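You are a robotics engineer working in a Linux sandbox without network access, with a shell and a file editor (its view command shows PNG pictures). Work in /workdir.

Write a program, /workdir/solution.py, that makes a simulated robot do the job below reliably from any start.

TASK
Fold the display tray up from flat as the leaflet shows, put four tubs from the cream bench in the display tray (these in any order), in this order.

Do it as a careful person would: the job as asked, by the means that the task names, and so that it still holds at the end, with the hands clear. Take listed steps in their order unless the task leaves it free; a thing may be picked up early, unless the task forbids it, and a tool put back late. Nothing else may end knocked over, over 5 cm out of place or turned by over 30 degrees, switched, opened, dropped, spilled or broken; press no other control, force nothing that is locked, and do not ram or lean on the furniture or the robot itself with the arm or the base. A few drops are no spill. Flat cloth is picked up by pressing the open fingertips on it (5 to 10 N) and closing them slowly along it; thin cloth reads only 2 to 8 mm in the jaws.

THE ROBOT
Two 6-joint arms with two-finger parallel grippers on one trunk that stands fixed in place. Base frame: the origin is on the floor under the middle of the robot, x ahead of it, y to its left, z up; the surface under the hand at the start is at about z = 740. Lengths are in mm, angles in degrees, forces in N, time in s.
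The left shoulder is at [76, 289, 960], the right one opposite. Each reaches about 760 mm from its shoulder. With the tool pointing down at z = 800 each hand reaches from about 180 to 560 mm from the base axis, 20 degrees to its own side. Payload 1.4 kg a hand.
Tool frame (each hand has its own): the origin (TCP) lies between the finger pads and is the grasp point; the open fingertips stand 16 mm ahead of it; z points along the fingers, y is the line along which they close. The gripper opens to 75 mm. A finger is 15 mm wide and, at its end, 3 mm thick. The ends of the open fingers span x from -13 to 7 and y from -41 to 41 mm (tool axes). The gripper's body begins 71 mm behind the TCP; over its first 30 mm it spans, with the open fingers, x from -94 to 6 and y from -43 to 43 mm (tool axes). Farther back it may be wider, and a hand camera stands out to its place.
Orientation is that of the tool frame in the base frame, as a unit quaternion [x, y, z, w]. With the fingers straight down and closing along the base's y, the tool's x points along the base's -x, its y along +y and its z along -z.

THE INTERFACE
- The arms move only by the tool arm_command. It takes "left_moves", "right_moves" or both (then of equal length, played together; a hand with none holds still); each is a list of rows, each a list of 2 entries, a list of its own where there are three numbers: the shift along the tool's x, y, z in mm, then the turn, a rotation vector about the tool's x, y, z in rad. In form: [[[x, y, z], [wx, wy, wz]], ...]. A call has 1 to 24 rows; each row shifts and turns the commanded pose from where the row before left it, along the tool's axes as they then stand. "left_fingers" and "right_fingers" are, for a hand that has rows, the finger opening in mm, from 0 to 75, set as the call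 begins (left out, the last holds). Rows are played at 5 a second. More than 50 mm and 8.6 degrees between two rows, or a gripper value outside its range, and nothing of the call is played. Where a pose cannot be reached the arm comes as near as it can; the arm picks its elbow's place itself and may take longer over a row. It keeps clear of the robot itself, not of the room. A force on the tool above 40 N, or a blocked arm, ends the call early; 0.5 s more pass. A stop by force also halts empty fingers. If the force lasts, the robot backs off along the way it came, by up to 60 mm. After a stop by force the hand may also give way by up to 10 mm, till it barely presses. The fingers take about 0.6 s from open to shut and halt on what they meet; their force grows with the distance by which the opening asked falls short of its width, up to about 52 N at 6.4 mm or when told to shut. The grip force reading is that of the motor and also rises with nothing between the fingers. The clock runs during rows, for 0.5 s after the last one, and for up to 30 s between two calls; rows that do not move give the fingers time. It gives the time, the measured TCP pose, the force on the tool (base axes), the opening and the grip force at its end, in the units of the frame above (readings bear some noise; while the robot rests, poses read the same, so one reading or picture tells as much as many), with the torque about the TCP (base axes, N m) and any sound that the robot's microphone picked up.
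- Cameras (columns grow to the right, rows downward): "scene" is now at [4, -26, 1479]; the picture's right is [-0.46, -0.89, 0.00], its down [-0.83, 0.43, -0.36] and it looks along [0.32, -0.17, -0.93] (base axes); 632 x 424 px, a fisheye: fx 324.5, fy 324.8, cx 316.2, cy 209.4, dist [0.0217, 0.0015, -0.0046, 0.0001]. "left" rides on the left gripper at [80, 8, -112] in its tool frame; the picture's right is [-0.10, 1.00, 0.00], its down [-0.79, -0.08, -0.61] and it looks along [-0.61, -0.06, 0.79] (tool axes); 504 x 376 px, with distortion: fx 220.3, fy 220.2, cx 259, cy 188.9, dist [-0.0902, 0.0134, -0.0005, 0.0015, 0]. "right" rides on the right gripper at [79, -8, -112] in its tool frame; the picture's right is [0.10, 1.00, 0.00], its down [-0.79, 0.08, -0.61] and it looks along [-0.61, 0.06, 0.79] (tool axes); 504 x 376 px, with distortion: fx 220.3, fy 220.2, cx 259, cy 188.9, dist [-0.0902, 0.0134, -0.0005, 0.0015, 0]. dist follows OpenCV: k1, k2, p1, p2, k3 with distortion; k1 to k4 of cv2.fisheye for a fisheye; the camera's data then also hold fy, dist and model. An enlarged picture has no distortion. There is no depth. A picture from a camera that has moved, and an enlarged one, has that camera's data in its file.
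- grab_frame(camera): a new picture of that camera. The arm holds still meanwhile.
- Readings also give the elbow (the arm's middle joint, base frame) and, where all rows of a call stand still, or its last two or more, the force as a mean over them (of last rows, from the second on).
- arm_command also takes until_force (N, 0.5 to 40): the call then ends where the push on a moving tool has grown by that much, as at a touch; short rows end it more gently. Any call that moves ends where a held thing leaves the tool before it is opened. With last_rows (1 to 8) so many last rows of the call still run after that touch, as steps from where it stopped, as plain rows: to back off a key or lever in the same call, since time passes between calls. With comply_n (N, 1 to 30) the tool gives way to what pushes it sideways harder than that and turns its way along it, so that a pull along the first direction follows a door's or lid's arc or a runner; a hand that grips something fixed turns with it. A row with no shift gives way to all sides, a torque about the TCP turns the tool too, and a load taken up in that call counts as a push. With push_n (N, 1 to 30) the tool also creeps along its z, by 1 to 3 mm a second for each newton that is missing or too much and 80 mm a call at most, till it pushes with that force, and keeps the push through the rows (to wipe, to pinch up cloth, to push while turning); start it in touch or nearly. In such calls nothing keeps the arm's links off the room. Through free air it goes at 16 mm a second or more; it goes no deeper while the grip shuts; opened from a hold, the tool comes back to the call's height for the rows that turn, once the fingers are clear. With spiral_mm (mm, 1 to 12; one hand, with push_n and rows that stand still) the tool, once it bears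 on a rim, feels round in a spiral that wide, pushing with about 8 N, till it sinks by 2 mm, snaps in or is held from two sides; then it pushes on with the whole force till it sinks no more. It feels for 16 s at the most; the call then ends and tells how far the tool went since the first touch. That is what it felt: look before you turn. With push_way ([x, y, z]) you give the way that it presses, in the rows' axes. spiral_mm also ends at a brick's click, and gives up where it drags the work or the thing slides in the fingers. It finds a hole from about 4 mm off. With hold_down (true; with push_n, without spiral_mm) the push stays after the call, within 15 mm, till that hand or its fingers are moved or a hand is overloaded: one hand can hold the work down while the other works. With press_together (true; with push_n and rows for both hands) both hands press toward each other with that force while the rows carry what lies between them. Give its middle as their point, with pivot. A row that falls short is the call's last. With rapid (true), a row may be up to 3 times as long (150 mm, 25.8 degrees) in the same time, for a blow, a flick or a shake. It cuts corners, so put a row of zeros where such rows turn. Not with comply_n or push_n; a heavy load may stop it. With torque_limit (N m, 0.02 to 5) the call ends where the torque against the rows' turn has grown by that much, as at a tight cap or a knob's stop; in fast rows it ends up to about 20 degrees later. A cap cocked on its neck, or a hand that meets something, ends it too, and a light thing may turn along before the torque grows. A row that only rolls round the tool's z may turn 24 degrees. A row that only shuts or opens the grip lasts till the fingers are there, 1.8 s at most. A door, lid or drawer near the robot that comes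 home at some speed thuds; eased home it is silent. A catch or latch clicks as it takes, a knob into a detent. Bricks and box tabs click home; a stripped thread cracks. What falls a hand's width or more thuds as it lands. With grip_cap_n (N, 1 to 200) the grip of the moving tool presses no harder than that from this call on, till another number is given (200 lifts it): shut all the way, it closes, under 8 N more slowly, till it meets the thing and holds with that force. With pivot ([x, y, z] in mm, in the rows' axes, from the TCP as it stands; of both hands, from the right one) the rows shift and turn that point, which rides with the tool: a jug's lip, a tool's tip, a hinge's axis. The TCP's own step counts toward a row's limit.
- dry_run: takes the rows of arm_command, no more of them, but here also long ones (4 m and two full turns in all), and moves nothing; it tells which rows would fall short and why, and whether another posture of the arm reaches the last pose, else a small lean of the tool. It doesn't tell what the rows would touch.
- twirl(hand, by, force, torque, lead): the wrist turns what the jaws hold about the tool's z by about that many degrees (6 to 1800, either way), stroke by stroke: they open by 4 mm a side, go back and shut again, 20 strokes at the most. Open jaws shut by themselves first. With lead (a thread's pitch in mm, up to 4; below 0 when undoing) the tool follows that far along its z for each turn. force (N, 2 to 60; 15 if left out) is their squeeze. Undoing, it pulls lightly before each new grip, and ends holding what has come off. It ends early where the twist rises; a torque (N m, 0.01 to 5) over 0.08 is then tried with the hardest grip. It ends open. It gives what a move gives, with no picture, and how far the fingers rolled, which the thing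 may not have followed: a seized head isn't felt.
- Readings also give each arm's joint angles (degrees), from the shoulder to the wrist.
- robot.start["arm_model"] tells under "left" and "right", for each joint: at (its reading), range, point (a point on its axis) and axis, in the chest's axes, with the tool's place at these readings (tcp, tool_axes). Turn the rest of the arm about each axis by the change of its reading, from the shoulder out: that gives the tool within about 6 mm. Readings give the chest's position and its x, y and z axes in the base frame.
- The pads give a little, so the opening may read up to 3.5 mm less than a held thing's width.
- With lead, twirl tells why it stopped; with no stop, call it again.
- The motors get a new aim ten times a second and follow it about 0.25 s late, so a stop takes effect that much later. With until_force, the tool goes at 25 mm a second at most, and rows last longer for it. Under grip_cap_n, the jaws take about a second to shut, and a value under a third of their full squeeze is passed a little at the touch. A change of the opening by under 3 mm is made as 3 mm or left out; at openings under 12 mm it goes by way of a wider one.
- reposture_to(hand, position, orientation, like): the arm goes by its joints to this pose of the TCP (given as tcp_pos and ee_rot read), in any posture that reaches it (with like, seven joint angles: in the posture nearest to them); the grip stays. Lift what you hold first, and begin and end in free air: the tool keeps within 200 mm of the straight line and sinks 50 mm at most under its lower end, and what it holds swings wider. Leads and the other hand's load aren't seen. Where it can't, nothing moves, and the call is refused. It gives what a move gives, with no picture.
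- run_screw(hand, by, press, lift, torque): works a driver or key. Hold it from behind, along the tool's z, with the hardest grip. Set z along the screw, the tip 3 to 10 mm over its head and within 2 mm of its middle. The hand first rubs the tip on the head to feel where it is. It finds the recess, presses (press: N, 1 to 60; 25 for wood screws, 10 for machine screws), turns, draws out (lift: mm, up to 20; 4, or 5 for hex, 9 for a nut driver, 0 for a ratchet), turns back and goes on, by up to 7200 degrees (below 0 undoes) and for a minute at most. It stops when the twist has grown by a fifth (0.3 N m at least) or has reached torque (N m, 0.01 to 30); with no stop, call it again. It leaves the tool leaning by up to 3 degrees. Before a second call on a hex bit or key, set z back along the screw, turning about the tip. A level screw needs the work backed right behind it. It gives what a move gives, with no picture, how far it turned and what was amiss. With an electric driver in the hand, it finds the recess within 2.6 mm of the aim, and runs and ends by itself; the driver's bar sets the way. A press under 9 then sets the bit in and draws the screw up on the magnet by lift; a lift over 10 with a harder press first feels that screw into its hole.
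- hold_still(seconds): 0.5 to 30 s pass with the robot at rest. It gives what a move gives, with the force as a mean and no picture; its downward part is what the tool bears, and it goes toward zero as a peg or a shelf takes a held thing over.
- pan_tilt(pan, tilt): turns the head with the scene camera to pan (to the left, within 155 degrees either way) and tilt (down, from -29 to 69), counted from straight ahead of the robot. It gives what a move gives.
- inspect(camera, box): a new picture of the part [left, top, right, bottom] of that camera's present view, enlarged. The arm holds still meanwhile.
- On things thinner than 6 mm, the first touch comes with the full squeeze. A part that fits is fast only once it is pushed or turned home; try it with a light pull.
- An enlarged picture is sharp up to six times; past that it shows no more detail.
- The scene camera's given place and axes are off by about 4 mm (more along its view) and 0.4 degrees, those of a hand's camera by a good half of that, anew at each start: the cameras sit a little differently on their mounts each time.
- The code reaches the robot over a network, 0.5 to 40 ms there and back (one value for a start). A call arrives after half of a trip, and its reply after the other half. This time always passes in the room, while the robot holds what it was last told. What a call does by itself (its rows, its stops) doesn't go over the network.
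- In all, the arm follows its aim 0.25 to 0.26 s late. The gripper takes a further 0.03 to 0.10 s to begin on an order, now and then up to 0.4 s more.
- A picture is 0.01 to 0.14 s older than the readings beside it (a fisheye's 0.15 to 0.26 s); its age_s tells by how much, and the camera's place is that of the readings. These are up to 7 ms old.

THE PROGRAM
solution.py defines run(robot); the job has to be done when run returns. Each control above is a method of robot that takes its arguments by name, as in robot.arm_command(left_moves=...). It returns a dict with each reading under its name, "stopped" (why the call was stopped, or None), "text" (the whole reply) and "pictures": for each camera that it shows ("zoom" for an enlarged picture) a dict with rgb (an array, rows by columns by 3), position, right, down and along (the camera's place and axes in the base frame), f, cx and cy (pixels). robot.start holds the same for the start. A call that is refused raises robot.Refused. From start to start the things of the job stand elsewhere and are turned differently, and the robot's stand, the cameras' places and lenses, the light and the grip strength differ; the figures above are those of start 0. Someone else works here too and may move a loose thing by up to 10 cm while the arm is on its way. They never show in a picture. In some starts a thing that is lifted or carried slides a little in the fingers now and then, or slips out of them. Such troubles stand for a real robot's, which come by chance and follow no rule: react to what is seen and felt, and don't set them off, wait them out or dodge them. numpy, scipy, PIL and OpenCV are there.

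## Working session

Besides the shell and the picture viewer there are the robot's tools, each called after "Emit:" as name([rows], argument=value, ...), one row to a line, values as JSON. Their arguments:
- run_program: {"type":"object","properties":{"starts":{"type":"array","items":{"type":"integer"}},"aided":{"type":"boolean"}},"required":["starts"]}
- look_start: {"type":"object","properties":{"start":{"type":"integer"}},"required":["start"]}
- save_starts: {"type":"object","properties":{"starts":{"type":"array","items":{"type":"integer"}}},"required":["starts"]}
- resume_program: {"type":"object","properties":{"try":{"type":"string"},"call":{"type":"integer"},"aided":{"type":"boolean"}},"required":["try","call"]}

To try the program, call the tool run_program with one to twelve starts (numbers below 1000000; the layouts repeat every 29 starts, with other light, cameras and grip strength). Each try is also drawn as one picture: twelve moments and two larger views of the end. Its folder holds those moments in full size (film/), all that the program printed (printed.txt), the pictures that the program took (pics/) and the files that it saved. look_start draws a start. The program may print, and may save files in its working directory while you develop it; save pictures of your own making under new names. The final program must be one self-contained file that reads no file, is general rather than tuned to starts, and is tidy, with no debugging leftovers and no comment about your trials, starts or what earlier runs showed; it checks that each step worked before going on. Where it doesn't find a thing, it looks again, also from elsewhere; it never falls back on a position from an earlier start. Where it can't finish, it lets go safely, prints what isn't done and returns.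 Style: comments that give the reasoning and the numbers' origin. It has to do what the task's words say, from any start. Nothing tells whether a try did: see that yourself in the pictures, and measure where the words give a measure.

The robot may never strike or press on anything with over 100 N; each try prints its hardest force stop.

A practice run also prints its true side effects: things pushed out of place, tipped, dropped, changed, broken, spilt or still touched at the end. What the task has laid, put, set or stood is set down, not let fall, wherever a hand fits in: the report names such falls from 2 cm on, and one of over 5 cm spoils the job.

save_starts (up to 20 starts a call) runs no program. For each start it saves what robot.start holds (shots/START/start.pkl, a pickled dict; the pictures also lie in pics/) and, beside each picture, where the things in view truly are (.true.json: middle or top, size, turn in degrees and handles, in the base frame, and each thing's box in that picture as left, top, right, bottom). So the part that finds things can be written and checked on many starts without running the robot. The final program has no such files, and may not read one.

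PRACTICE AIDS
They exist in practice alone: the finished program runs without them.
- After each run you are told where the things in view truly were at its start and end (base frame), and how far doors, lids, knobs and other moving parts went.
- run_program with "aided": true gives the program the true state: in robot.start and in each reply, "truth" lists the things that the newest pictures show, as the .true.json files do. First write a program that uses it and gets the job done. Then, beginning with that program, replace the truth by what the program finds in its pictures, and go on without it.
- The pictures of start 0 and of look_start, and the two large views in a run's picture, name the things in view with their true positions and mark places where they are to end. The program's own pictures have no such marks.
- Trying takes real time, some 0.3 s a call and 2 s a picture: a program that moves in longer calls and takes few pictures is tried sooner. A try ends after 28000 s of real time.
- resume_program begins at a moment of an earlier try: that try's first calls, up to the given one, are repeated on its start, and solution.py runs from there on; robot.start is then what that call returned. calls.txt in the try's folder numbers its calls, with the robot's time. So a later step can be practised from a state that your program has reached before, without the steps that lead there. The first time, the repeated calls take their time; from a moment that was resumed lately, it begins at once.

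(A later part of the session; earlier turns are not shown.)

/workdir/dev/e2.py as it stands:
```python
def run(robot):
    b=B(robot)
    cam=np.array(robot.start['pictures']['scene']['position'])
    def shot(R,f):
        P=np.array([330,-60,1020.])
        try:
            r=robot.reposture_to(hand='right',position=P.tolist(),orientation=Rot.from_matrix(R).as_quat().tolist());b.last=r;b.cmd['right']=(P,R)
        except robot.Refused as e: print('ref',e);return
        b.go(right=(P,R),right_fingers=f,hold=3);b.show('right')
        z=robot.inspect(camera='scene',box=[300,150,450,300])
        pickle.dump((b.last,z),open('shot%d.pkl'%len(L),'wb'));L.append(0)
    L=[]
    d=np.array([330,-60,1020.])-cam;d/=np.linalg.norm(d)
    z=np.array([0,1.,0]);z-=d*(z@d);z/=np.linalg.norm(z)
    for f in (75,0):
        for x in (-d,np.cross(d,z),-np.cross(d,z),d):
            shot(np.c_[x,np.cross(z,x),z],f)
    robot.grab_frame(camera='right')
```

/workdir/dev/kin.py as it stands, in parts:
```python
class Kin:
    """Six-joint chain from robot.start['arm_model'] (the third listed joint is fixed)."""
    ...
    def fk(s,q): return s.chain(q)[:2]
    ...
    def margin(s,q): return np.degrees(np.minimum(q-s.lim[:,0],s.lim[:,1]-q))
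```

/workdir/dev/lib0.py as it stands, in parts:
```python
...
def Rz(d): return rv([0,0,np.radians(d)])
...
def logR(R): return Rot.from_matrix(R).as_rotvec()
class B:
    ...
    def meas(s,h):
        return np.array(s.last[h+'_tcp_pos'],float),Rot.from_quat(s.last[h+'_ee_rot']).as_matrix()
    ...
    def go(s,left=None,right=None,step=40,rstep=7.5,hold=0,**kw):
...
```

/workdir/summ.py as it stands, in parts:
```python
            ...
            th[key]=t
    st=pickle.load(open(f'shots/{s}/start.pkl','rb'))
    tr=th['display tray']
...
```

View /workdir/m.png

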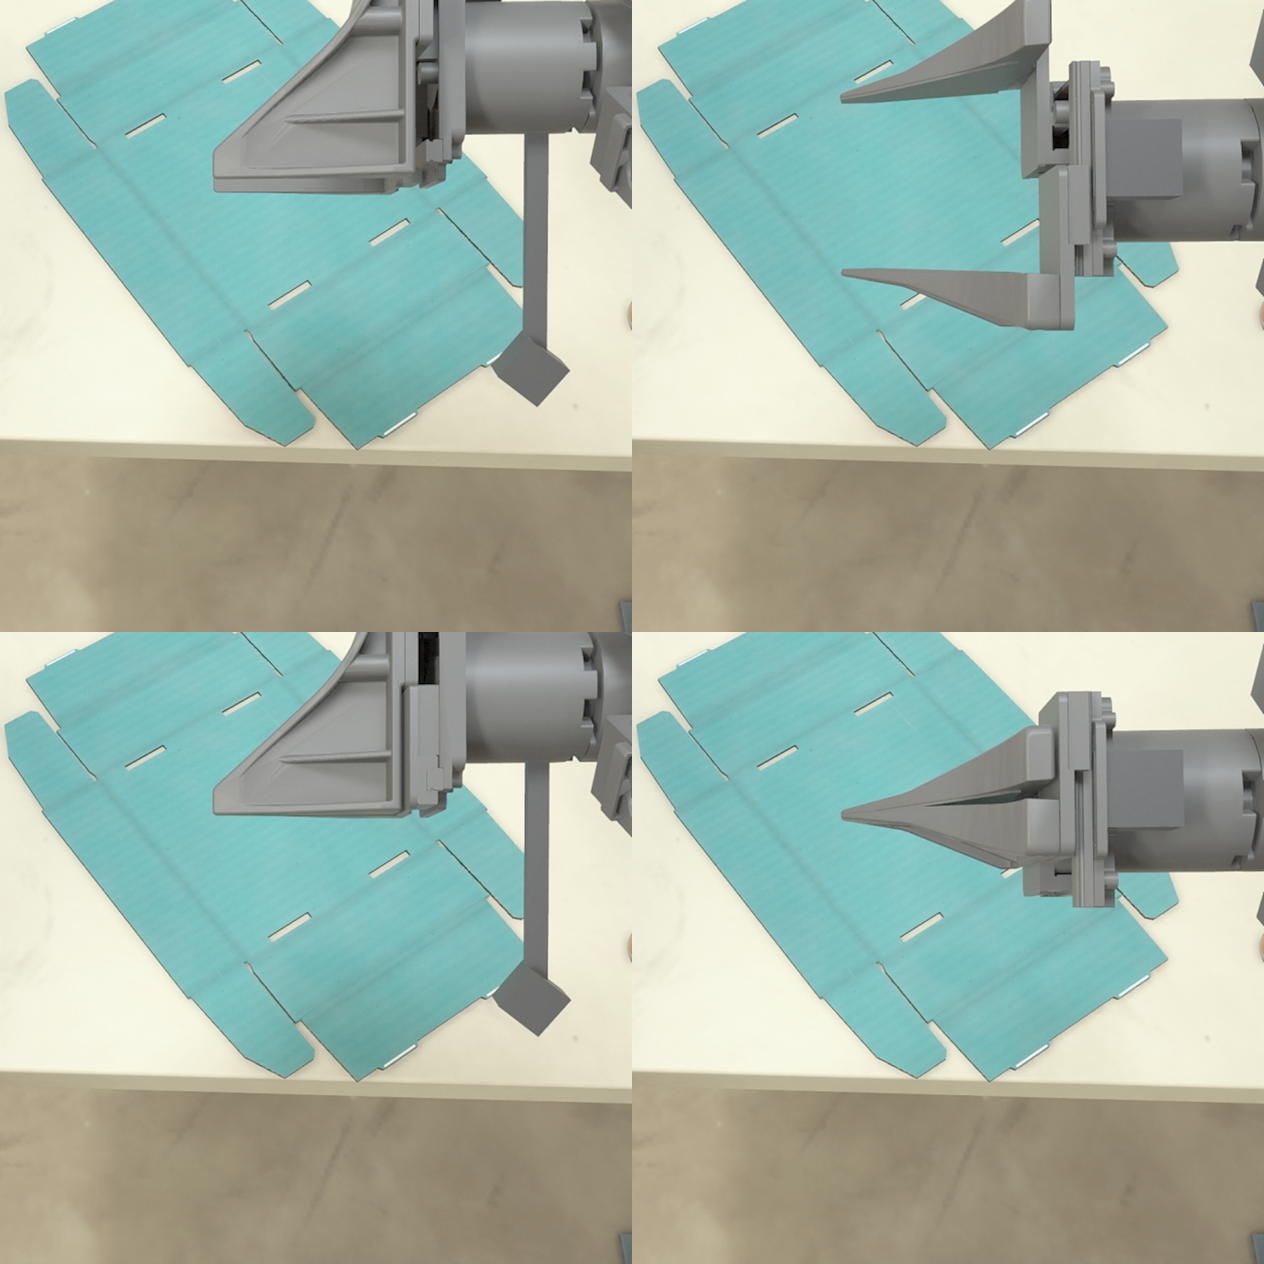

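```bash
cd /workdir; cat > dev/cam.py <<'E'
def project(pic,P):
    """Base-frame points to pixels, for the pinhole, radial and fisheye cameras."""
    d=np.asarray(P,float)-pic['position']
    z=np.maximum(d@pic['along'],1e-3);x=d@pic['right']/z;y=d@pic['down']/z
    m=pic.get('model');r2=x*x+y*y
    if m=='fisheye':
        k=pic['dist'];r=np.sqrt(r2)+1e-12;t=np.arctan(r);t2=t*t
        s=t*(1+t2*(k[0]+t2*(k[1]+t2*(k[2]+t2*k[3]))))/r;x,y=x*s,y*s
    elif m=='radial':
        k1,k2,p1,p2,k3=pic['dist'];s=1+r2*(k1+r2*(k2+r2*k3))
        x,y=x*s+2*p1*x*y+p2*(r2+2*x*x),y*s+p1*(r2+2*y*y)+2*p2*x*y
    return np.stack([x*pic['f']+pic['cx'],y*pic.get('fy',pic['f'])+pic['cy']],-1)
def topview(pic,z,x0,x1,y0,y1,s):
    X,Y=np.meshgrid(np.arange(x1,x0,-s),np.arange(y1,y0,-s),indexing='ij')
    uv=project(pic,np.stack([X,Y,0*X+z],-1)).astype('f4')
    return cv2.remap(pic['rgb'],uv[...,0],uv[...,1],cv2.INTER_LINEAR)
E
cat > t.py <<'E'
exec(open('dev/lib0.py').read());exec(open('dev/cam.py').read())
out=[]
for i,(pl) in ((2,'xz'),(1,'yz')):
    l,z=pickle.load(open(f'runs/005_start5/shot{i}.pkl','rb'));pic=z['pictures']['zoom']
    p=np.array(l['right_tcp_pos']);R=Rot.from_quat(l['right_ee_rot']).as_matrix()
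    S=3.5
    A,Z=np.meshgrid(np.arange(-70,100,1/S) if pl=='xz' else np.arange(-85,85,1/S),np.arange(-150,40,1/S))
    P=np.stack([A,0*A,Z] if pl=='xz' else [0*A-10,A,Z],-1)@R.T+p
    uv=project(pic,P).astype('f4');o=cv2.remap(pic['rgb'],uv[...,0],uv[...,1],cv2.INTER_CUBIC)[...,::-1]
    o=((o/255.)**.6*255).astype('u1').copy()
    a0=A[0,0]
    for a in range(-80,100,20):
        x=int((a-a0)*S);cv2.line(o,(x,0),(x,2000),(0,0,255),1);cv2.putText(o,str(a),(x+2,12),0,.4,(0,0,255))
    for a in range(-140,40,20):
        x=int((a+150)*S);cv2.line(o,(0,x),(2000,x),(0,0,255),1);cv2.putText(o,str(a),(0,x-2),0,.4,(0,0,255))
    out.append(o)
cv2.imwrite('m.png',np.hstack(out))
out=[]
for s in range(29):
    st=pickle.load(open(f'shots/{s}/start.pkl','rb'))
    o=topview(st['pictures']['scene'],740,100,900,-550,550,4)[...,::-1].copy()
    for x in (200,300,400,500,600,700):cv2.line(o,(130,(900-x)//4),(145,(900-x)//4),(0,0,255))
    cv2.putText(o,str(s),(2,16),0,.6,(255,0,0),2);out.append(o)
out.append(o*0)
cv2.imwrite('m2.png',np.vstack([np.hstack(out[i*6:i*6+6]) for i in range(5)]))
E
python3 t.py
```

```text
(no output)
```

View /workdir/m.png

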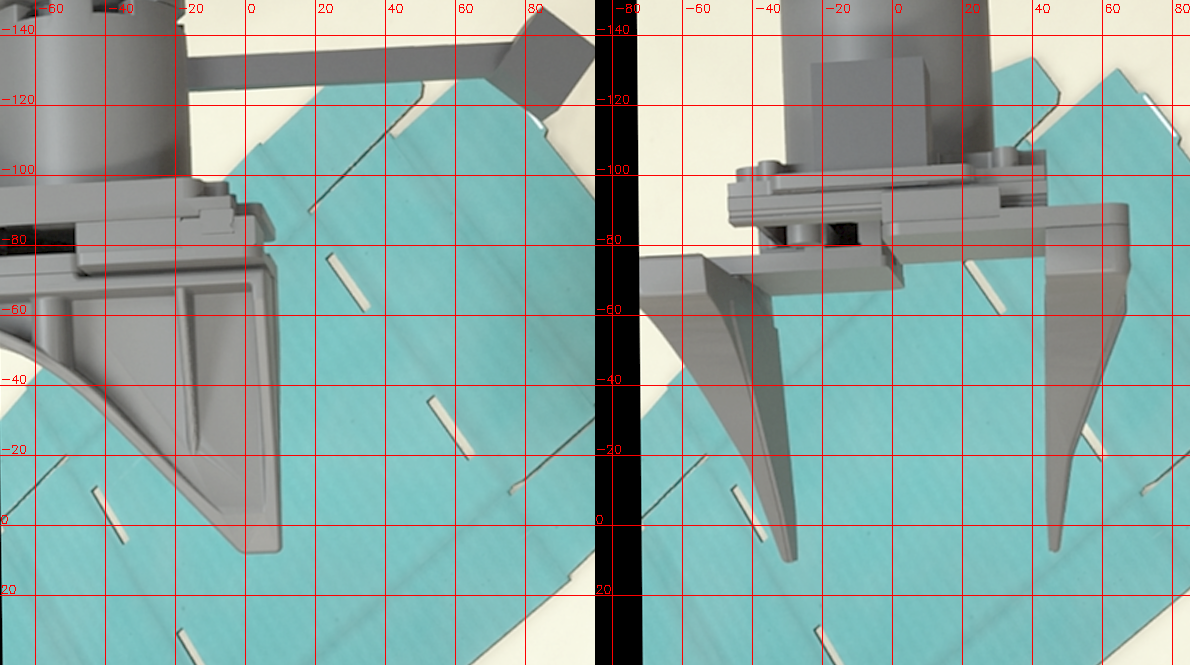

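View /workdir/m2.png

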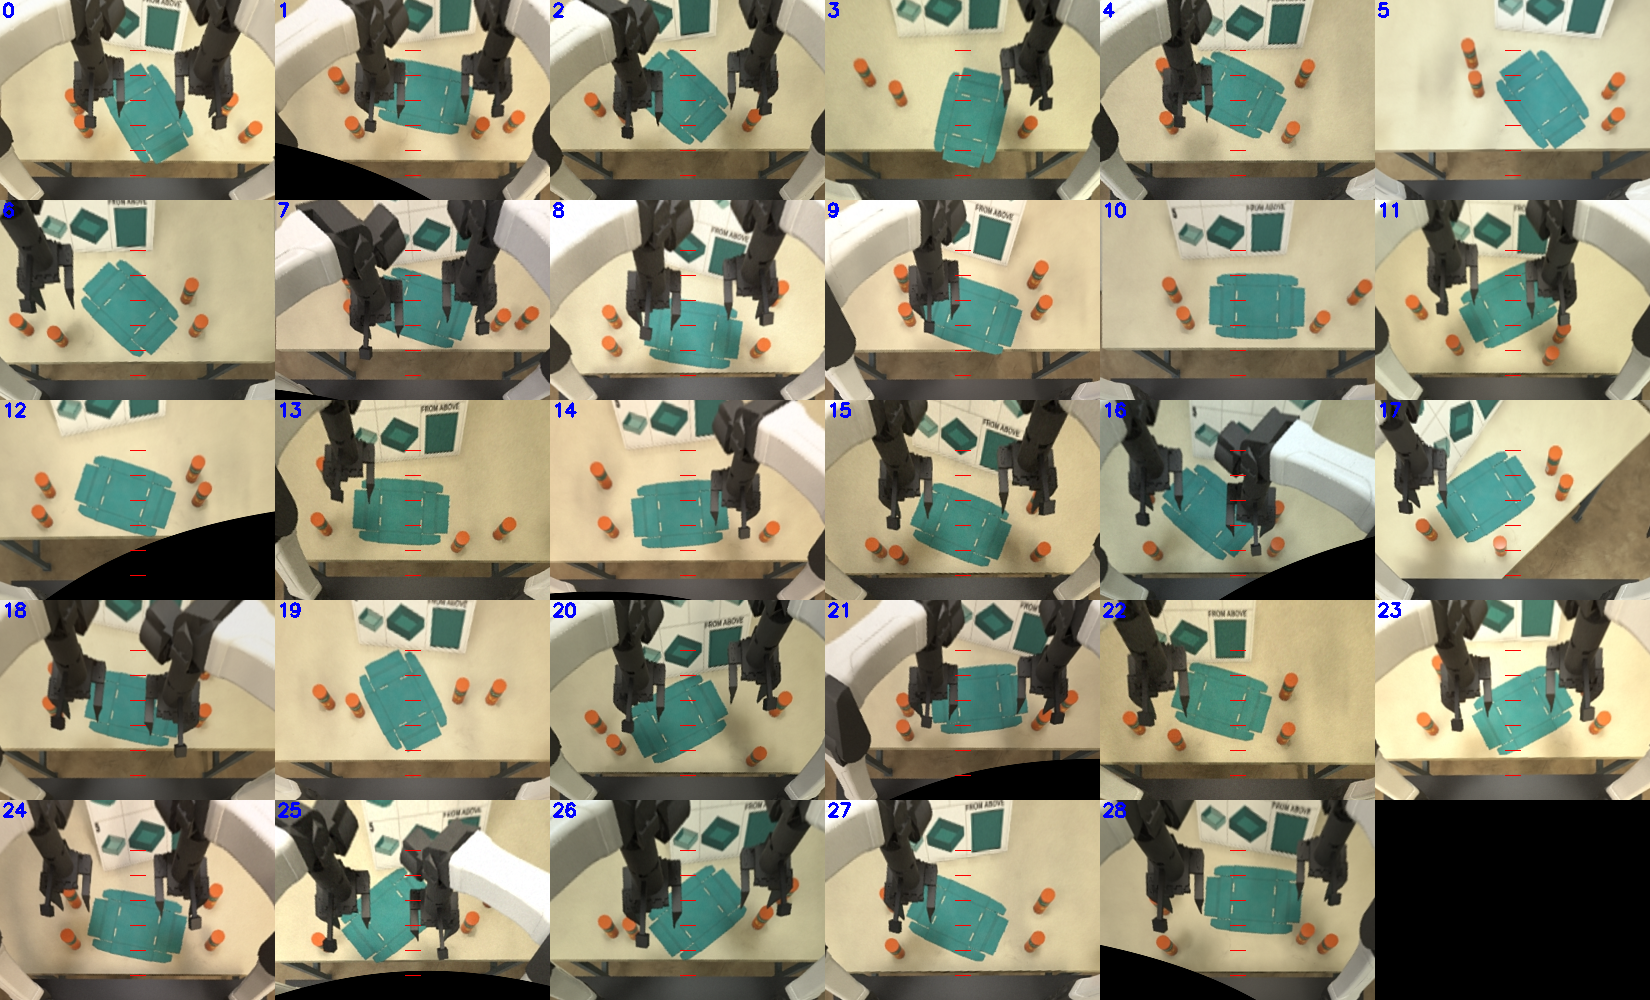

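```bash
cd /workdir; cat > dev/lib1.py <<'E'
LOG=open('log.txt','w')
def log(*a): print(*a,file=LOG,flush=True)
def unit(v): v=np.asarray(v,float);return v/np.linalg.norm(v)
def toolR(z,y):
    z=unit(z);y=np.asarray(y,float);y=unit(y-z*(y@z));return np.c_[np.cross(y,z),y,z]
class B(B):
    def show(s,h,tag=''):
        p,R=s.meas(h);c,Rc=s.cmd[h]
        log(tag,h[0],'t',s.last['t'],'p',p,'err',p-c,'rot',np.degrees(logR(R@Rc.T)),'F',s.last[h+'_ft_force'],'w',s.last[h+'_gripper_width'],s.last['stopped'] or '', [l for l in s.last['text'].split('\n') if not l.startswith(('t:','left_','right_','chest','head','left joints','right joints'))] or '')
    def path(s,left=None,right=None,**kw):
        rows={}
        for h,L in(('left',left),('right',right)):
            if L is None: continue
            c,Rc=s.cmd[h];rows[h]=[]
            for p,R in L:
                rows[h].append([(Rc.T@(p-c)).tolist(),logR(Rc.T@R).tolist()]);c,Rc=np.array(p,float),R
            s.cmd[h]=(c,Rc)
        n=len(next(iter(rows.values())))
        for i in range(0,n,24):
            s.last=s.r.arm_command(**{h+'_moves':rows[h][i:i+24] for h in rows},**kw)
            if s.last['stopped']: break
    def sync(s,h): s.cmd[h]=s.meas(h)
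    def repost(s,h,p,R,like=None):
        kw={} if like is None else {'like':like}
        s.last=s.r.reposture_to(hand=h,position=list(map(float,p)),orientation=Rot.from_matrix(R).as_quat().tolist(),**kw);s.cmd[h]=(np.array(p,float),R)
    def snap(s,tag,P,half=50,hand=None):
        pic=s.r.start['pictures']['scene'] if not hasattr(s,'scene') else s.scene
        u,v=project(pic,P)
        r=s.r.inspect(camera='scene',box=[int(u-half),int(v-half),int(u+half),int(v+half)])
        if not hasattr(s,'ims'): s.ims=[]
        ims=[cv2.resize(r['pictures']['zoom']['rgb'],(420,420),interpolation=cv2.INTER_AREA)]
        tr={t['name']:t for t in r.get('truth',[])}
        if hand:
            r=s.r.grab_frame(camera=hand);ims.append(cv2.resize(r['pictures'][hand]['rgb'][:,64:440],(420,420)))
            tr.update({t['name']:t for t in r.get('truth',[])})
        for im in ims:
            im=im[...,::-1].copy();cv2.putText(im,tag,(4,18),0,.6,(0,0,255),2);s.ims.append(im)
        I=s.ims+[s.ims[0]*0]*(-len(s.ims)%4)
        cv2.imwrite('mont.png',np.vstack([np.hstack(I[i:i+4]) for i in range(0,len(I),4)]))
        t=tr.get('display tray')
        log('SNAP',tag,t and (t['centre'],t['yaw'],t['tilt']),{k[13:]:t['now'] for k,t in tr.items() if t.get('now')})
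        return tr
    def frame(s):
        t=[t for t in s.r.start['truth'] if t['name']=='display tray'][0]
        s.c=np.array([*t['centre'][:2],740.]);a=t['yaw']
        if np.sin(np.radians(a))>0:a-=180
        s.Q=Rz(a)
    def T(s,*v): return s.c+s.Q@np.array(v,float)
    def tip(s,P,R,y=0,x=0):
        "pose that puts the finger point (x,y,16) at tray point P; R in tray axes"
        R=s.Q@R;return s.T(*P)-R@[x,y,16],R
E
cat > dev/e3.py <<'E'
def run(robot):
    b=B(robot);b.frame()
    b.last=robot.pan_tilt(pan=0,tilt=62);b.scene=robot.grab_frame(camera='scene')['pictures']['scene']
    RL=toolR([.45,0,-1],[0,1,0]); 
    if (b.Q@RL)[1,0]<0: RL=toolR([.45,0,-1],[0,-1,0])
    RL=toolR([.5,0,-1],[-1,0,0])
    t=np.radians(30);RR=toolR([0,np.sin(t),-np.cos(t)],[0,1,0])
    w=50
    b.go(left=b.tip([-50,20,120],RL),right=b.tip([40,-145,120],RR,-w/2),left_fingers=0,right_fingers=w);b.show('left');b.show('right')
    b.go(left=b.tip([-50,20,25],RL),right=b.tip([40,-145,25],RR,-w/2));b.show('left');b.show('right')
    b.go(left=b.cmd['left'],hold=10,push_n=12,hold_down=True,push_way=(b.cmd['left'][1].T@[0,0,-1]).tolist());b.show('left','press')
    for z in (15,10,6,3,0,-3,-6):
        b.go(right=b.tip([40,-145,z],RR,-w/2));b.show('right',f'z{z}')
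    b.snap('down',b.T(20,-90,0),hand='right')
    for y in (-135,-130,-125,-120):
        b.go(right=b.tip([40,y,-3],RR,-w/2));b.show('right',f'y{y}')
    b.snap('push',b.T(20,-90,0),hand='right')
    for a in (10,20,40,60,90):
        r=38;a_=np.radians(a)
        b.go(right=b.tip([40,-81.5-r*np.cos(a_),r*np.sin(a_)],RR,-w/2),step=4);b.show('right',f'a{a}')
        b.snap(f'a{a}',b.T(20,-90,0),hand='right' if a in(20,60) else None)
    b.go(right=b.tip([40,-130,38],RR,-w/2),step=8);b.show('right')
    b.snap(f'rel',b.T(20,-90,0))
E
cat > mk.sh <<'E'
cat dev/lib0.py dev/cam.py dev/kin.py dev/lib1.py dev/$1.py > solution.py
E
sh mk.sh e3
```

```text
(no output)
```

Emit:
run_program(starts=[24], aided=true)

```text
start 24: the program ran to its end; ended at 25 s after 34 calls; force stops 0; side effects: tub tray left side is still touched; picture: runs/006_start24/film.png
truly, at the start (base frame, mm): display tray middle [403.0, 10.0, 741.0], turned -101.0 degrees; tub middle [495.0, 258.0, 780.0], turned -127.0 degrees; display tray inside top [407.0, 9.0, 743.0], turned -101.0 degrees; tub middle [494.0, -277.0, 780.0], turned -63.0 degrees; tub middle [329.0, 260.0, 780.0], turned -120.0 degrees; tub middle [326.0, -283.0, 780.0], turned -83.0 degrees; display tray left front ear middle [325.0, 150.0, 741.0], turned to 0.0 degrees (shut 90.0, open 0.0); display tray left inner wall middle [436.0, 173.0, 741.0], turned to 0.0 degrees (shut 90.0, open 0.0); display tray left wall top middle [431.0, 147.0, 741.0], turned to 0.0 degrees (shut 90.0, open 0.0); display tray left outer wall middle [425.0, 120.0, 741.0], turned to 0.0 degrees (shut 90.0, open 0.0); display tray right front ear middle [277.0, -88.0, 741.0], turned to 0.0 degrees (shut 90.0,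 open 0.0); display tray right wall top middle [375.0, -127.0, 741.0], turned to 0.0 degrees (shut 90.0, open 0.0); display tray right outer wall middle [381.0, -100.0, 741.0], turned to 0.0 degrees (shut 90.0, open 0.0); display tray right inner wall middle [370.0, -153.0, 741.0], turned to 0.0 degrees (shut 90.0, open 0.0); display tray front wall middle [299.0, 31.0, 741.0], turned to 0.0 degrees (shut 90.0, open 0.0); display tray left back ear middle [529.0, 108.0, 741.0], turned to 0.0 degrees (shut 90.0, open 0.0)
truly, at the end (base frame, mm): display tray middle [403.0, 10.0, 741.0], turned -101.0 degrees; tub middle [495.0, 258.0, 780.0], turned -127.0 degrees; display tray inside top [407.0, 9.0, 743.0], turned -101.0 degrees; tub middle [494.0, -277.0, 780.0], turned -63.0 degrees; tub middle [329.0, 260.0, 780.0], turned -120.0 degrees; tub middle [326.0, -283.0, 780.0], turned -83.0 degrees; display tray left outer wall middle [425.0, 120.0, 741.0], turned to -0.0 degrees (shut 90.0, open 0.0); display tray left wall top middle [430.0, 147.0, 741.0], turned to 0.0 degrees (shut 90.0, open 0.0); display tray left inner wall middle [436.0, 173.0, 742.0], turned to 0.0 degrees (shut 90.0, open 0.0); display tray left front ear middle [325.0, 150.0, 741.0], turned to 0.0 degrees (shut 90.0, open 0.0); display tray right front ear middle [277.0, -89.0, 742.0], turned to -0.0 degrees (shut 90.0, open 0.0); display tray left back ear middle [529.0, 108.0, 741.0], turned to 0.0 degrees (shut 90.0, open 0.0); display tray front wall middle [299.0, 31.0, 742.0], turned to 0.0 degrees (shut 90.0, open 0.0); display tray right outer wall middle [381.0, -100.0, 742.0], turned to -0.0 degrees (shut 90.0, open 0.0); display tray back wall middle [506.0, -11.0, 742.0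], turned to 0.0 degrees (shut 90.0, open 0.0); display tray right wall top middle [375.0, -127.0, 742.0], turned to -0.0 degrees (shut 90.0, open 0.0)
truly, parts that move: display tray left front ear turns from 90 (shut) to 0 (open) degrees: 0 at the start, 0 to 0 on the way, 0 at the end; display tray left inner wall turns from 90 (shut) to 0 (open) degrees: 0 at the start, 0 to 0 on the way, 0 at the end; display tray left wall top turns from 90 (shut) to 0 (open) degrees: 0 at the start, 0 to 0 on the way, 0 at the end; display tray left outer wall turns from 90 (shut) to 0 (open) degrees: 0 at the start, 0 to 0 on the way, -0 at the end; display tray right front ear turns from 90 (shut) to 0 (open) degrees: 0 at the start, 0 to 0 on the way, -0 at the end; display tray right wall top turns from 90 (shut) to 0 (open) degrees: 0 at the start, 0 to 0 on the way, -0 at the end; display tray right outer wall turns from 90 (shut) to 0 (open) degrees: 0 at the start, 0 to 0 on the way, -0 at the end; display tray right inner wall turns from 90 (shut) to 0 (open) degrees: 0 at the start, 0 to 0 on the way, -0 at the end
```

```bash
cd /workdir; cut -c1-260 runs/006_start24/log.txt
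```

```text
 l t 3.8 p [409.2  99.8 896.9] err [-24.3  37.5  22.6] rot [ 8.4 -0.5  3.5] F [-4.9, 1.1, -0.8] w 0.0  ['right hand out of reach, approached as far as the arm can: row 10 (row 10: joint 6 at its end (1 is at the shoulder); short by 4.0 mm and 2.0 degrees)']
 r t 3.8 p [277.7 -37.2 918.6] err [ 11.3 -33.   32.2] rot [-7.2  9.1 32.5] F [0.4, 0.4, 0.4] w 50.0  ['right hand out of reach, approached as far as the arm can: row 10 (row 10: joint 6 at its end (1 is at the shoulder); short by 4.0 mm and 2.0 degrees)']
 l t 5.0 p [408.1 110.4 804.9] err [-25.4  48.1  25.6] rot [8.3 0.2 3.3] F [-0.4, -0.4, 2.4] w 0.0  
 r t 5.0 p [264.1 -56.6 823.6] err [ -2.3 -52.4  32.2] rot [-8.  10.  31.2] F [1.1, -1.4, 0.6] w 50.0  
press l t 7.7 p [410.2 113.7 757. ] err [-23.3  51.4 -22.3] rot [6.7 0.5 3.4] F [0.5, 2.9, 15.1] w 0.0  
z15 r t 8.4 p [266.8 -54.6 814.9] err [  0.4 -50.4  33.5] rot [-7.   8.8 31.1] F [1.1, 0.0, 1.4] w 50.0  
z10 r t 9.2 p [266.7 -54.3 810.4] err [  0.3 -50.1  34. ] rot [-7.   8.5 31.1] F [-0.1, -1.2, 1.3] w 50.0  
z6 r t 9.9 p [267.1 -54.1 807.5] err [  0.7 -49.9  35.1] rot [-6.8  8.5 31.1] F [0.3, 0.6, 2.5] w 50.0  
z3 r t 10.7 p [267.5 -54.4 804.7] err [  1.1 -50.2  35.3] rot [-6.7  8.4 30.9] F [-0.9, -0.3, 0.9] w 50.0  
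z0 r t 11.4 p [267.1 -55.  800.9] err [  0.7 -50.8  34.5] rot [-6.8  8.4 30.9] F [-0.1, 0.1, 2.8] w 50.0  
z-3 r t 12.2 p [267.2 -55.3 797.5] err [  0.8 -51.1  34.1] rot [-6.7  8.4 30.9] F [-0.6, 1.0, 2.7] w 50.0  
z-6 r t 12.9 p [267.6 -56.6 794.9] err [  1.2 -52.4  34.5] rot [-6.8  8.4 30.7] F [-1.1, 1.2, 2.2] w 50.0  
SNAP down ([403.0, 10.0, 741.0], -101.0, 0) {}
y-135 r t 13.7 p [277.7 -51.8 796.7] err [  1.5 -45.7  33.3] rot [-6.3  7.9 30.2] F [-2.3, -2.3, 1.2] w 50.0  
y-130 r t 14.5 p [282.4 -49.3 796.5] err [  1.2 -42.2  33.1] rot [-6.4  7.7 30.2] F [-2.8, -1.5, 1.1] w 50.0  
y-125 r t 15.2 p [287.8 -47.9 797.3] err [  1.7 -39.9  33.9] rot [-6.4  7.5 30.2] F [-3.2, -1.9, 1.8] w 50.0  
y-120 r t 15.9 p [292.4 -47.8 795.7] err [  1.4 -38.8  32.3] rot [-6.7  7.8 30.1] F [-3.1, -3.2, 1.4] w 50.0  
SNAP push ([403.0, 10.0, 741.0], -101.0, 0) {}
a10 r t 17.2 p [297.  -45.3 804.1] err [  5.  -36.1  31.1] rot [-6.4  7.4 30.1] F [-0.6, 0.5, -2.1] w 50.0  
SNAP a10 ([403.0, 10.0, 741.0], -101.0, 0) {}
a20 r t 18.2 p [298.8 -43.1 810.6] err [  5.1 -33.6  31.2] rot [-6.4  7.4 30.1] F [0.0, 0.4, -2.4] w 50.0  
SNAP a20 ([403.0, 10.0, 741.0], -101.0, 0) {}
a40 r t 19.7 p [306.3 -37.9 820.5] err [  6.1 -27.1  29.7] rot [-6.4  7.2 30.1] F [-2.7, -1.2, -0.4] w 50.0  
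SNAP a40 ([403.0, 10.0, 741.0], -101.0, 0) {}
a60 r t 21.2 p [316.6 -33.9 827.9] err [  6.5 -21.2  28.6] rot [-6.3  7.2 30.1] F [-2.7, -2.2, -0.3] w 50.0  
SNAP a60 ([403.0, 10.0, 741.0], -101.0, 0) {}
a90 r t 22.9 p [335.  -28.1 830.1] err [  6.2 -11.8  25.7] rot [-6.4  7.2 30.1] F [-3.5, -2.7, 0.2] w 50.0  
SNAP a90 ([403.0, 10.0, 741.0], -101.0, 0) {}
 r t 25.0 p [288.4 -41.8 836. ] err [  7.2 -34.7  31.6] rot [-6.3  7.7 31.4] F [2.1, 1.6, -1.3] w 50.0  
SNAP rel ([403.0, 10.0, 741.0], -101.0, 0) {}
```

View /workdir/runs/006_start24/mont.png

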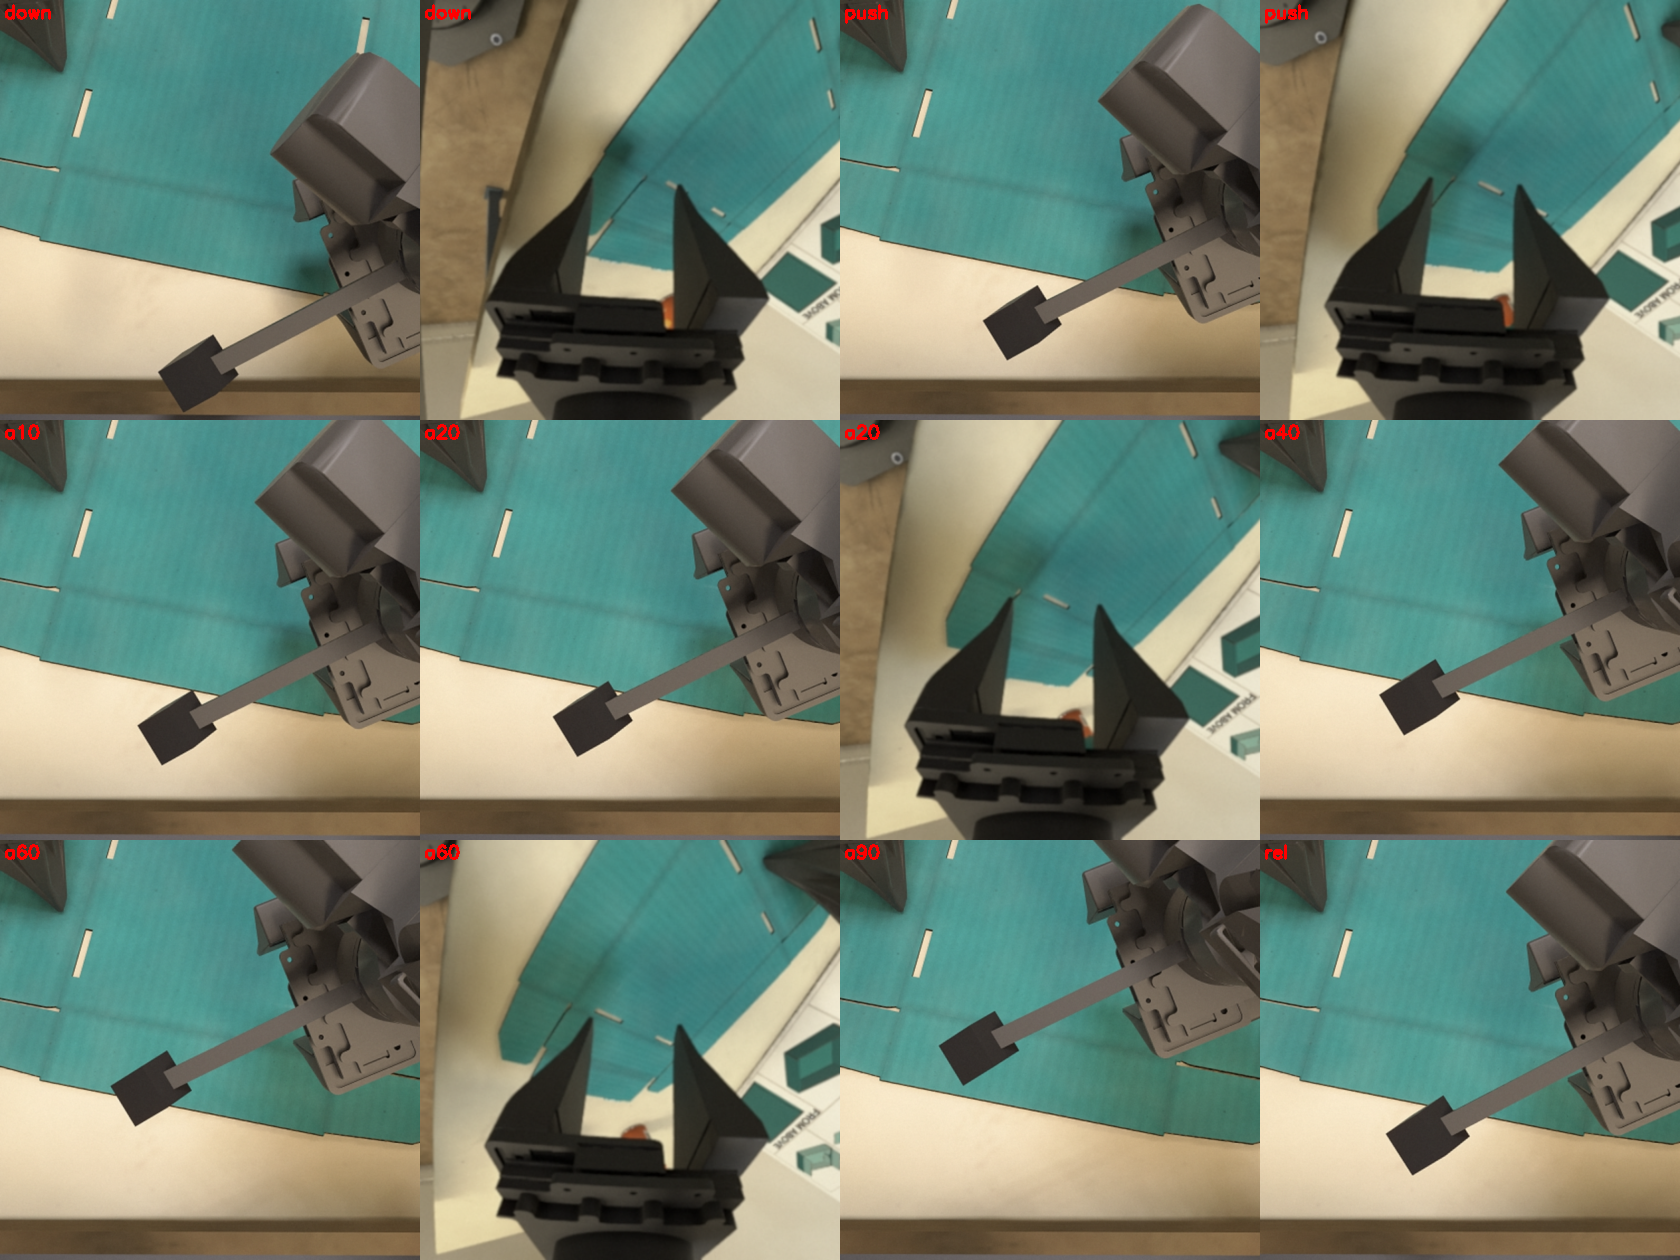

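```bash
cd /workdir; cat >> dev/kin.py <<'E'
    def prep(s):
        s.b=s.pt[0,:2]; n=s.ax[1]
        A=np.c_[s.ax[4],-s.ax[5]]; t=np.linalg.lstsq(A,s.pt[5]-s.pt[4],rcond=None)[0]
        W=s.pt[4]+t[0]*s.ax[4]; s.w=s.R0.T@(W-s.p0)
        u=np.cross(n,[0,0,1.]); s.az0=np.arctan2(u[1],u[0])
        f=lambda P: complex((P[:2]-s.b)@u[:2],P[2])
        s.P2=f(s.pt[1]); s.l1=f(s.pt[2])-s.P2; s.l2=f(s.pt[3])-f(s.pt[2]); s.l3=f(W)-f(s.pt[3])
        s.z0=complex(s.R0[:,2]@u,s.R0[2,2]); return s
    def solve(s,p,R):
        """Closed-form elbow-up joint angles, or None beyond the reach."""
        W=p+R@s.w; d=W[:2]-s.b; az=np.arctan2(d[1],d[0]); u=np.array([np.cos(az),np.sin(az),0])
        wrap=lambda a:(a+np.pi)%(2*np.pi)-np.pi
        turn=complex(R[:,2]@u,R[2,2])/s.z0; turn/=abs(turn)
        P4=complex(np.hypot(*d),W[2])-s.l3*turn-s.P2
        a,b,c=abs(s.l1),abs(s.l2),abs(P4)
        if c>=a+b-1e-6 or c<20: return None
        l1=a*np.exp(1j*(np.angle(P4)+np.arccos((a*a+c*c-b*b)/(2*a*c))))
        t1,t2,t3=-np.angle(l1/s.l1),-np.angle((P4-l1)/s.l2),-np.angle(turn)
        M=Rz(np.degrees(az-s.az0))@cv2.Rodrigues(s.ax[1]*t3)[0]
        def about(k,v,w): return np.arctan2(k@np.cross(v,w),v@w-(k@v)*(k@w))
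        E=M.T@R; d5=about(s.ax[4],s.R0[:,2],E[:,2])
        d6=about(s.ax[5],s.R0[:,0],cv2.Rodrigues(-s.ax[4]*d5)[0]@E[:,0])
        q=s.q0+[wrap(az-s.az0)*s.ax[0,2],t1,t2-t1,t3-t2,d5,d6]
        mid=s.lim.mean(1); return mid+wrap(q-mid)
    def slack(s,p,R):
        q=s.solve(p,R)
        return -99 if q is None else s.margin(q).min()
E
cat > t.py <<'E'
exec(open('dev/lib0.py').read());exec(open('dev/kin.py').read())
for sn in (5,0):
  st=pickle.load(open(f'shots/{sn}/start.pkl','rb'))
  for h in('left','right'):
    k=Kin(st['arm_model'][h],np.array(st['chest position'])).prep()
    e=[]
    for i in range(200):
        q=np.radians([20,50,70,30,90,0])+np.random.uniform(-1,1,6)*[.7,.5,.7,.8,1,2]
        e.append(np.degrees(k.solve(*k.fk(q))-q))
    print(np.abs(e).max(0),k.w,abs(k.l1),abs(k.l2),abs(k.l3),k.P2)
E
python3 t.py
cat >> dev/lib1.py <<'E'
class B(B):
    def __init__(s,robot):
        super().__init__(robot);st=robot.start
        m=st.get('arm_model') or pickle.load(open('/workdir/shots/24/start.pkl','rb'))['arm_model']
        s.K={h:Kin(m[h],np.array([0,0,960.])).prep() for h in('left','right')}
    def check(s):
        if s.last['stopped'] or 'out of reach' in s.last['text']:
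            log('!!',s.last['stopped'],[l for l in s.last['text'].split('\n') if 'reach' in l])
            return False
        return True
    def transit(s,left=None,right=None,**kw):
        tg={h:t for h,t in(('left',left),('right',right)) if t is not None};Q={};n=1
        for h,(p,R) in tg.items():
            k=s.K[h];q0=k.solve(*s.cmd[h]);q1=k.solve(np.array(p,float),R)
            assert q1 is not None,(h,'far');assert k.margin(q1).min()>0,(h,np.degrees(q1))
            Q[h]=(q0,q1);P=[k.fk(q0+(q1-q0)*t) for t in np.linspace(0,1,11)]
            n=max(n,*[int(np.ceil(10*max(np.linalg.norm(a[0]-b[0])/42,np.degrees(np.linalg.norm(logR(a[1].T@b[1])))/7.5))) for a,b in zip(P,P[1:])])
        s.path(**{h:[s.K[h].fk(Q[h][0]+(Q[h][1]-Q[h][0])*(i+1)/n) for i in range(n-1)]+[(np.array(tg[h][0],float),tg[h][1])] for h in tg},**kw)
        if not s.check():
            for h in tg:s.sync(h)
E
python3 - <<'E'
s=open('/workdir/dev/e3.py').read()
s=s.replace("RL=toolR([.5,0,-1],[-1,0,0])","RL=toolR([.6,0,-1],[-1,0,0])").replace("[0,1,0])\n    w=50","[0,-1,0])\n    w=-50").replace("b.go(left=b.tip([-50,20,120]","b.transit(left=b.tip([-50,20,120]").replace("right_fingers=w)","right_fingers=abs(w))").replace("[40,","[60,").replace("[-50,20,","[-60,0,")
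open('/workdir/dev/e3.py','w').write(s)
E
sh mk.sh e3
```

```text
[0.  0.  0.1 0.  0.  0. ] [ -44.     0.  -166.3] 264.02319680104625 252.28335257610354 74.0382607022929 (20.012397016359117+960j)
[0. 0. 0. 0. 0. 0.] [ -44.     0.  -166.4] 263.967989707704 252.2792176703623 74.00180930588645 (19.958426199283462+960j)
[0. 0. 0. 0. 0. 0.] [ -44.    -0.  -166.3] 263.9857734485559 252.26402824935457 74.00226999297975 (19.998476701017413+960j)
[0. 0. 0. 0. 0. 0.] [ -44.1    0.  -166.3] 264.0000880508286 252.1448759754123 73.91439589152662 (19.991155390844792+960j)
```

Emit:
run_program(starts=[24], aided=true)

```text
start 24: the program ran to its end; ended at 25 s after 34 calls; force stops 0; side effects: tub tray is still touched; picture: runs/007_start24/film.png
truly, at the start (base frame, mm): display tray middle [403.0, 10.0, 741.0], turned -101.0 degrees; tub middle [495.0, 258.0, 780.0], turned -127.0 degrees; display tray inside top [407.0, 9.0, 743.0], turned -101.0 degrees; tub middle [494.0, -277.0, 780.0], turned -63.0 degrees; tub middle [329.0, 260.0, 780.0], turned -120.0 degrees; tub middle [326.0, -283.0, 780.0], turned -83.0 degrees; display tray left front ear middle [325.0, 150.0, 741.0], turned to 0.0 degrees (shut 90.0, open 0.0); display tray left inner wall middle [436.0, 173.0, 741.0], turned to 0.0 degrees (shut 90.0, open 0.0); display tray left wall top middle [431.0, 147.0, 741.0], turned to 0.0 degrees (shut 90.0, open 0.0); display tray left outer wall middle [425.0, 120.0, 741.0], turned to 0.0 degrees (shut 90.0, open 0.0); display tray right front ear middle [277.0, -88.0, 741.0], turned to 0.0 degrees (shut 90.0, open 0.0); display tray right wall top middle [375.0, -127.0, 741.0], turned to 0.0 degrees (shut 90.0, open 0.0);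 display tray right outer wall middle [381.0, -100.0, 741.0], turned to 0.0 degrees (shut 90.0, open 0.0); display tray right inner wall middle [370.0, -153.0, 741.0], turned to 0.0 degrees (shut 90.0, open 0.0); display tray front wall middle [299.0, 31.0, 741.0], turned to 0.0 degrees (shut 90.0, open 0.0); display tray left back ear middle [529.0, 108.0, 741.0], turned to 0.0 degrees (shut 90.0, open 0.0)
truly, at the end (base frame, mm): display tray middle [401.0, 5.0, 741.0], turned -101.0 degrees; tub middle [495.0, 258.0, 780.0], turned -127.0 degrees; display tray inside top [405.0, 4.0, 743.0], turned -101.0 degrees; tub middle [494.0, -277.0, 780.0], turned -63.0 degrees; tub middle [329.0, 260.0, 780.0], turned -120.0 degrees; tub middle [326.0, -283.0, 780.0], turned -83.0 degrees; display tray left outer wall middle [423.0, 115.0, 741.0], turned to 0.0 degrees (shut 90.0, open 0.0); display tray left wall top middle [429.0, 142.0, 742.0], turned to -0.0 degrees (shut 90.0, open 0.0); display tray front wall middle [298.0, 26.0, 742.0], turned to 0.1 degrees (shut 90.0, open 0.0); display tray left inner wall middle [434.0, 169.0, 742.0], turned to -0.0 degrees (shut 90.0, open 0.0); display tray right front ear middle [275.0, -94.0, 742.0], turned to -0.0 degrees (shut 90.0, open 0.0); display tray left back ear middle [527.0, 104.0, 742.0], turned to 0.0 degrees (shut 90.0, open 0.0); display tray left front ear middle [323.0, 144.0, 742.0], turned to 0.0 degrees (shut 90.0, open 0.0); display tray back wall middle [505.0, -16.0, 742.0], turned to 0.0 degrees (shut 90.0, open 0.0); display tray right outer wall middle [379.0, -105.0, 742.0], turned to 0.2 degrees (shut 90.0, open 0.0); display tray right wall top middle [374.0, -132.0, 742.0], turned to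 -0.0 degrees (shut 90.0, open 0.0)
truly, parts that move: display tray left front ear turns from 90 (shut) to 0 (open) degrees: 0 at the start, 0 to 0 on the way, 0 at the end; display tray left inner wall turns from 90 (shut) to 0 (open) degrees: 0 at the start, 0 to 0 on the way, -0 at the end; display tray left wall top turns from 90 (shut) to 0 (open) degrees: 0 at the start, 0 to 0 on the way, -0 at the end; display tray left outer wall turns from 90 (shut) to 0 (open) degrees: 0 at the start, 0 to 0 on the way, 0 at the end; display tray right front ear turns from 90 (shut) to 0 (open) degrees: 0 at the start, 0 to 0 on the way, -0 at the end; display tray right wall top turns from 90 (shut) to 0 (open) degrees: 0 at the start, 0 to 0 on the way, -0 at the end; display tray right outer wall turns from 90 (shut) to 0 (open) degrees: 0 at the start, 0 to 0.2 on the way, 0.2 at the end; display tray right inner wall turns from 90 (shut) to 0 (open) degrees: 0 at the start, 0 to 0 on the way, 0 at the end
```

```bash
cd /workdir; cut -c1-200 runs/007_start24/log.txt; python3 -c "
import cv2
a=cv2.imread('runs/007_start24/mont.png');cv2.imwrite('m.png',a[:840])"
```

```text
 l t 4.2 p [414.6  80.3 873.9] err [-1.4  3.3  0.2] rot [1.1 0.2 0.7] F [-5.1, 0.7, -0.1] w 0.0  
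 r t 4.2 p [260.7 -25.5 886.8] err [-1.9 -1.7  0.4] rot [ 0.4  1.2 -1. ] F [-0.4, 0.8, 1.5] w 50.0  
 l t 5.4 p [413.8  78.3 780.1] err [-2.2  1.3  1.4] rot [0.9 0.8 0.1] F [-0.1, 0.1, 2.3] w 0.0  
 r t 5.4 p [258.4 -28.3 793. ] err [-4.2 -4.5  1.6] rot [-0.9  1.1 -0.2] F [1.0, -1.0, 0.6] w 50.0  
press l t 8.1 p [414.   73.8 755.9] err [ -2.   -3.2 -22.8] rot [-1.6  1.5  0.4] F [-1.5, 5.3, 14.6] w 0.0  
z15 r t 8.9 p [259.6 -24.8 782.1] err [-3.  -1.   0.7] rot [-0.2  0.8 -0.2] F [-0.6, -1.1, 1.1] w 50.0  
z10 r t 9.6 p [260.  -24.3 777.7] err [-2.6 -0.5  1.3] rot [ 0.1  0.6 -0.3] F [-0.6, 0.5, 1.8] w 50.0  
z6 r t 10.3 p [259.9 -24.5 772.8] err [-2.7 -0.7  0.4] rot [-0.2  0.8 -0.2] F [-1.4, -2.8, 1.1] w 50.0  
z3 r t 11.1 p [260.  -23.8 770. ] err [-2.6  0.   0.6] rot [ 0.1  0.7 -0.3] F [-0.3, -1.9, 2.0] w 50.0  
z0 r t 11.8 p [260.8 -24.2 768.2] err [-1.8 -0.4  1.8] rot [ 0.1  0.5 -0.3] F [-1.1, -0.5, 6.6] w 50.0  
z-3 r t 12.6 p [261.1 -24.4 767.7] err [-1.5 -0.6  4.3] rot [-0.4  0.2 -0.1] F [-4.8, -1.2, 13.2] w 49.8  
z-6 r t 13.3 p [261.  -24.7 767.6] err [-1.6 -0.9  7.2] rot [-0.6  0.2  0.1] F [-7.1, 0.1, 18.4] w 49.8  
SNAP down ([402.0, 6.0, 741.0], -101.0, 0) {'front wall': 0.1, 'right outer wall': 0.2}
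y-135 r t 14.1 p [263.  -25.1 767.2] err [-9.4  0.6  3.8] rot [-0.4  1.7 -0.2] F [-11.1, 3.3, 18.4] w 50.0  
y-130 r t 14.9 p [264.  -25.3 766.6] err [-13.3   1.4   3.2] rot [-0.2  3.  -0.2] F [-13.1, 4.4, 21.0] w 50.0  
y-125 r t 15.6 p [264.8 -25.7 766.4] err [-17.4   2.    3. ] rot [ 0.3  4.1 -0.3] F [-14.0, 4.4, 21.1] w 50.2  
y-120 r t 16.3 p [265.9 -26.3 765.4] err [-21.3   2.3   2. ] rot [ 0.7  5.3 -0.6] F [-14.6, 7.3, 24.5] w 50.2  
SNAP push ([402.0, 6.0, 741.0], -101.0, 0) {'front wall': 0.1, 'right outer wall': 0.2}
a10 r t 17.6 p [285.6 -29.5 772.7] err [-2.6 -0.7 -0.3] rot [ 0.2  1.  -0.6] F [0.0, 1.5, -0.6] w 50.0  
SNAP a10 ([402.0, 5.0, 741.0], -101.0, 0) {'front wall': 0.1, 'right outer wall': 0.2}
a20 r t 18.6 p [287.7 -28.4 777.4] err [-2.2  0.7 -2. ] rot [ 0.6  0.5 -0.4] F [-0.1, -0.4, -2.9] w 50.0  
SNAP a20 ([401.0, 5.0, 741.0], -101.0, 0) {'front wall': 0.1, 'right outer wall': 0.2}
a40 r t 20.1 p [294.3 -28.5 787.9] err [-2.1  1.9 -2.9] rot [ 0.5  0.4 -0.5] F [-1.2, 0.0, -2.5] w 50.0  
SNAP a40 ([401.0, 5.0, 741.0], -101.0, 0) {'front wall': 0.1, 'right outer wall': 0.2}
a60 r t 21.6 p [305.4 -30.9 796.9] err [-0.9  1.4 -2.4] rot [ 0.6  0.1 -0.4] F [0.0, 1.2, -3.7] w 50.0  
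SNAP a60 ([401.0, 5.0, 741.0], -101.0, 0) {'front wall': 0.1, 'right outer wall': 0.2}
a90 r t 23.2 p [324.3 -36.9 802.4] err [-0.6 -0.9 -2. ] rot [-0.1  0.  -0.7] F [-0.8, 0.3, -2.9] w 50.0  
SNAP a90 ([401.0, 5.0, 741.0], -101.0, 0) {'front wall': 0.1, 'right outer wall': 0.2}
 r t 25.3 p [278.  -24.3 803. ] err [ 0.7  2.4 -1.4] rot [0.4 0.7 0.5] F [1.5, 2.8, -2.1] w 50.0  
SNAP rel ([401.0, 5.0, 741.0], -101.0, 0) {'front wall': 0.1, 'right outer wall': 0.2}
```

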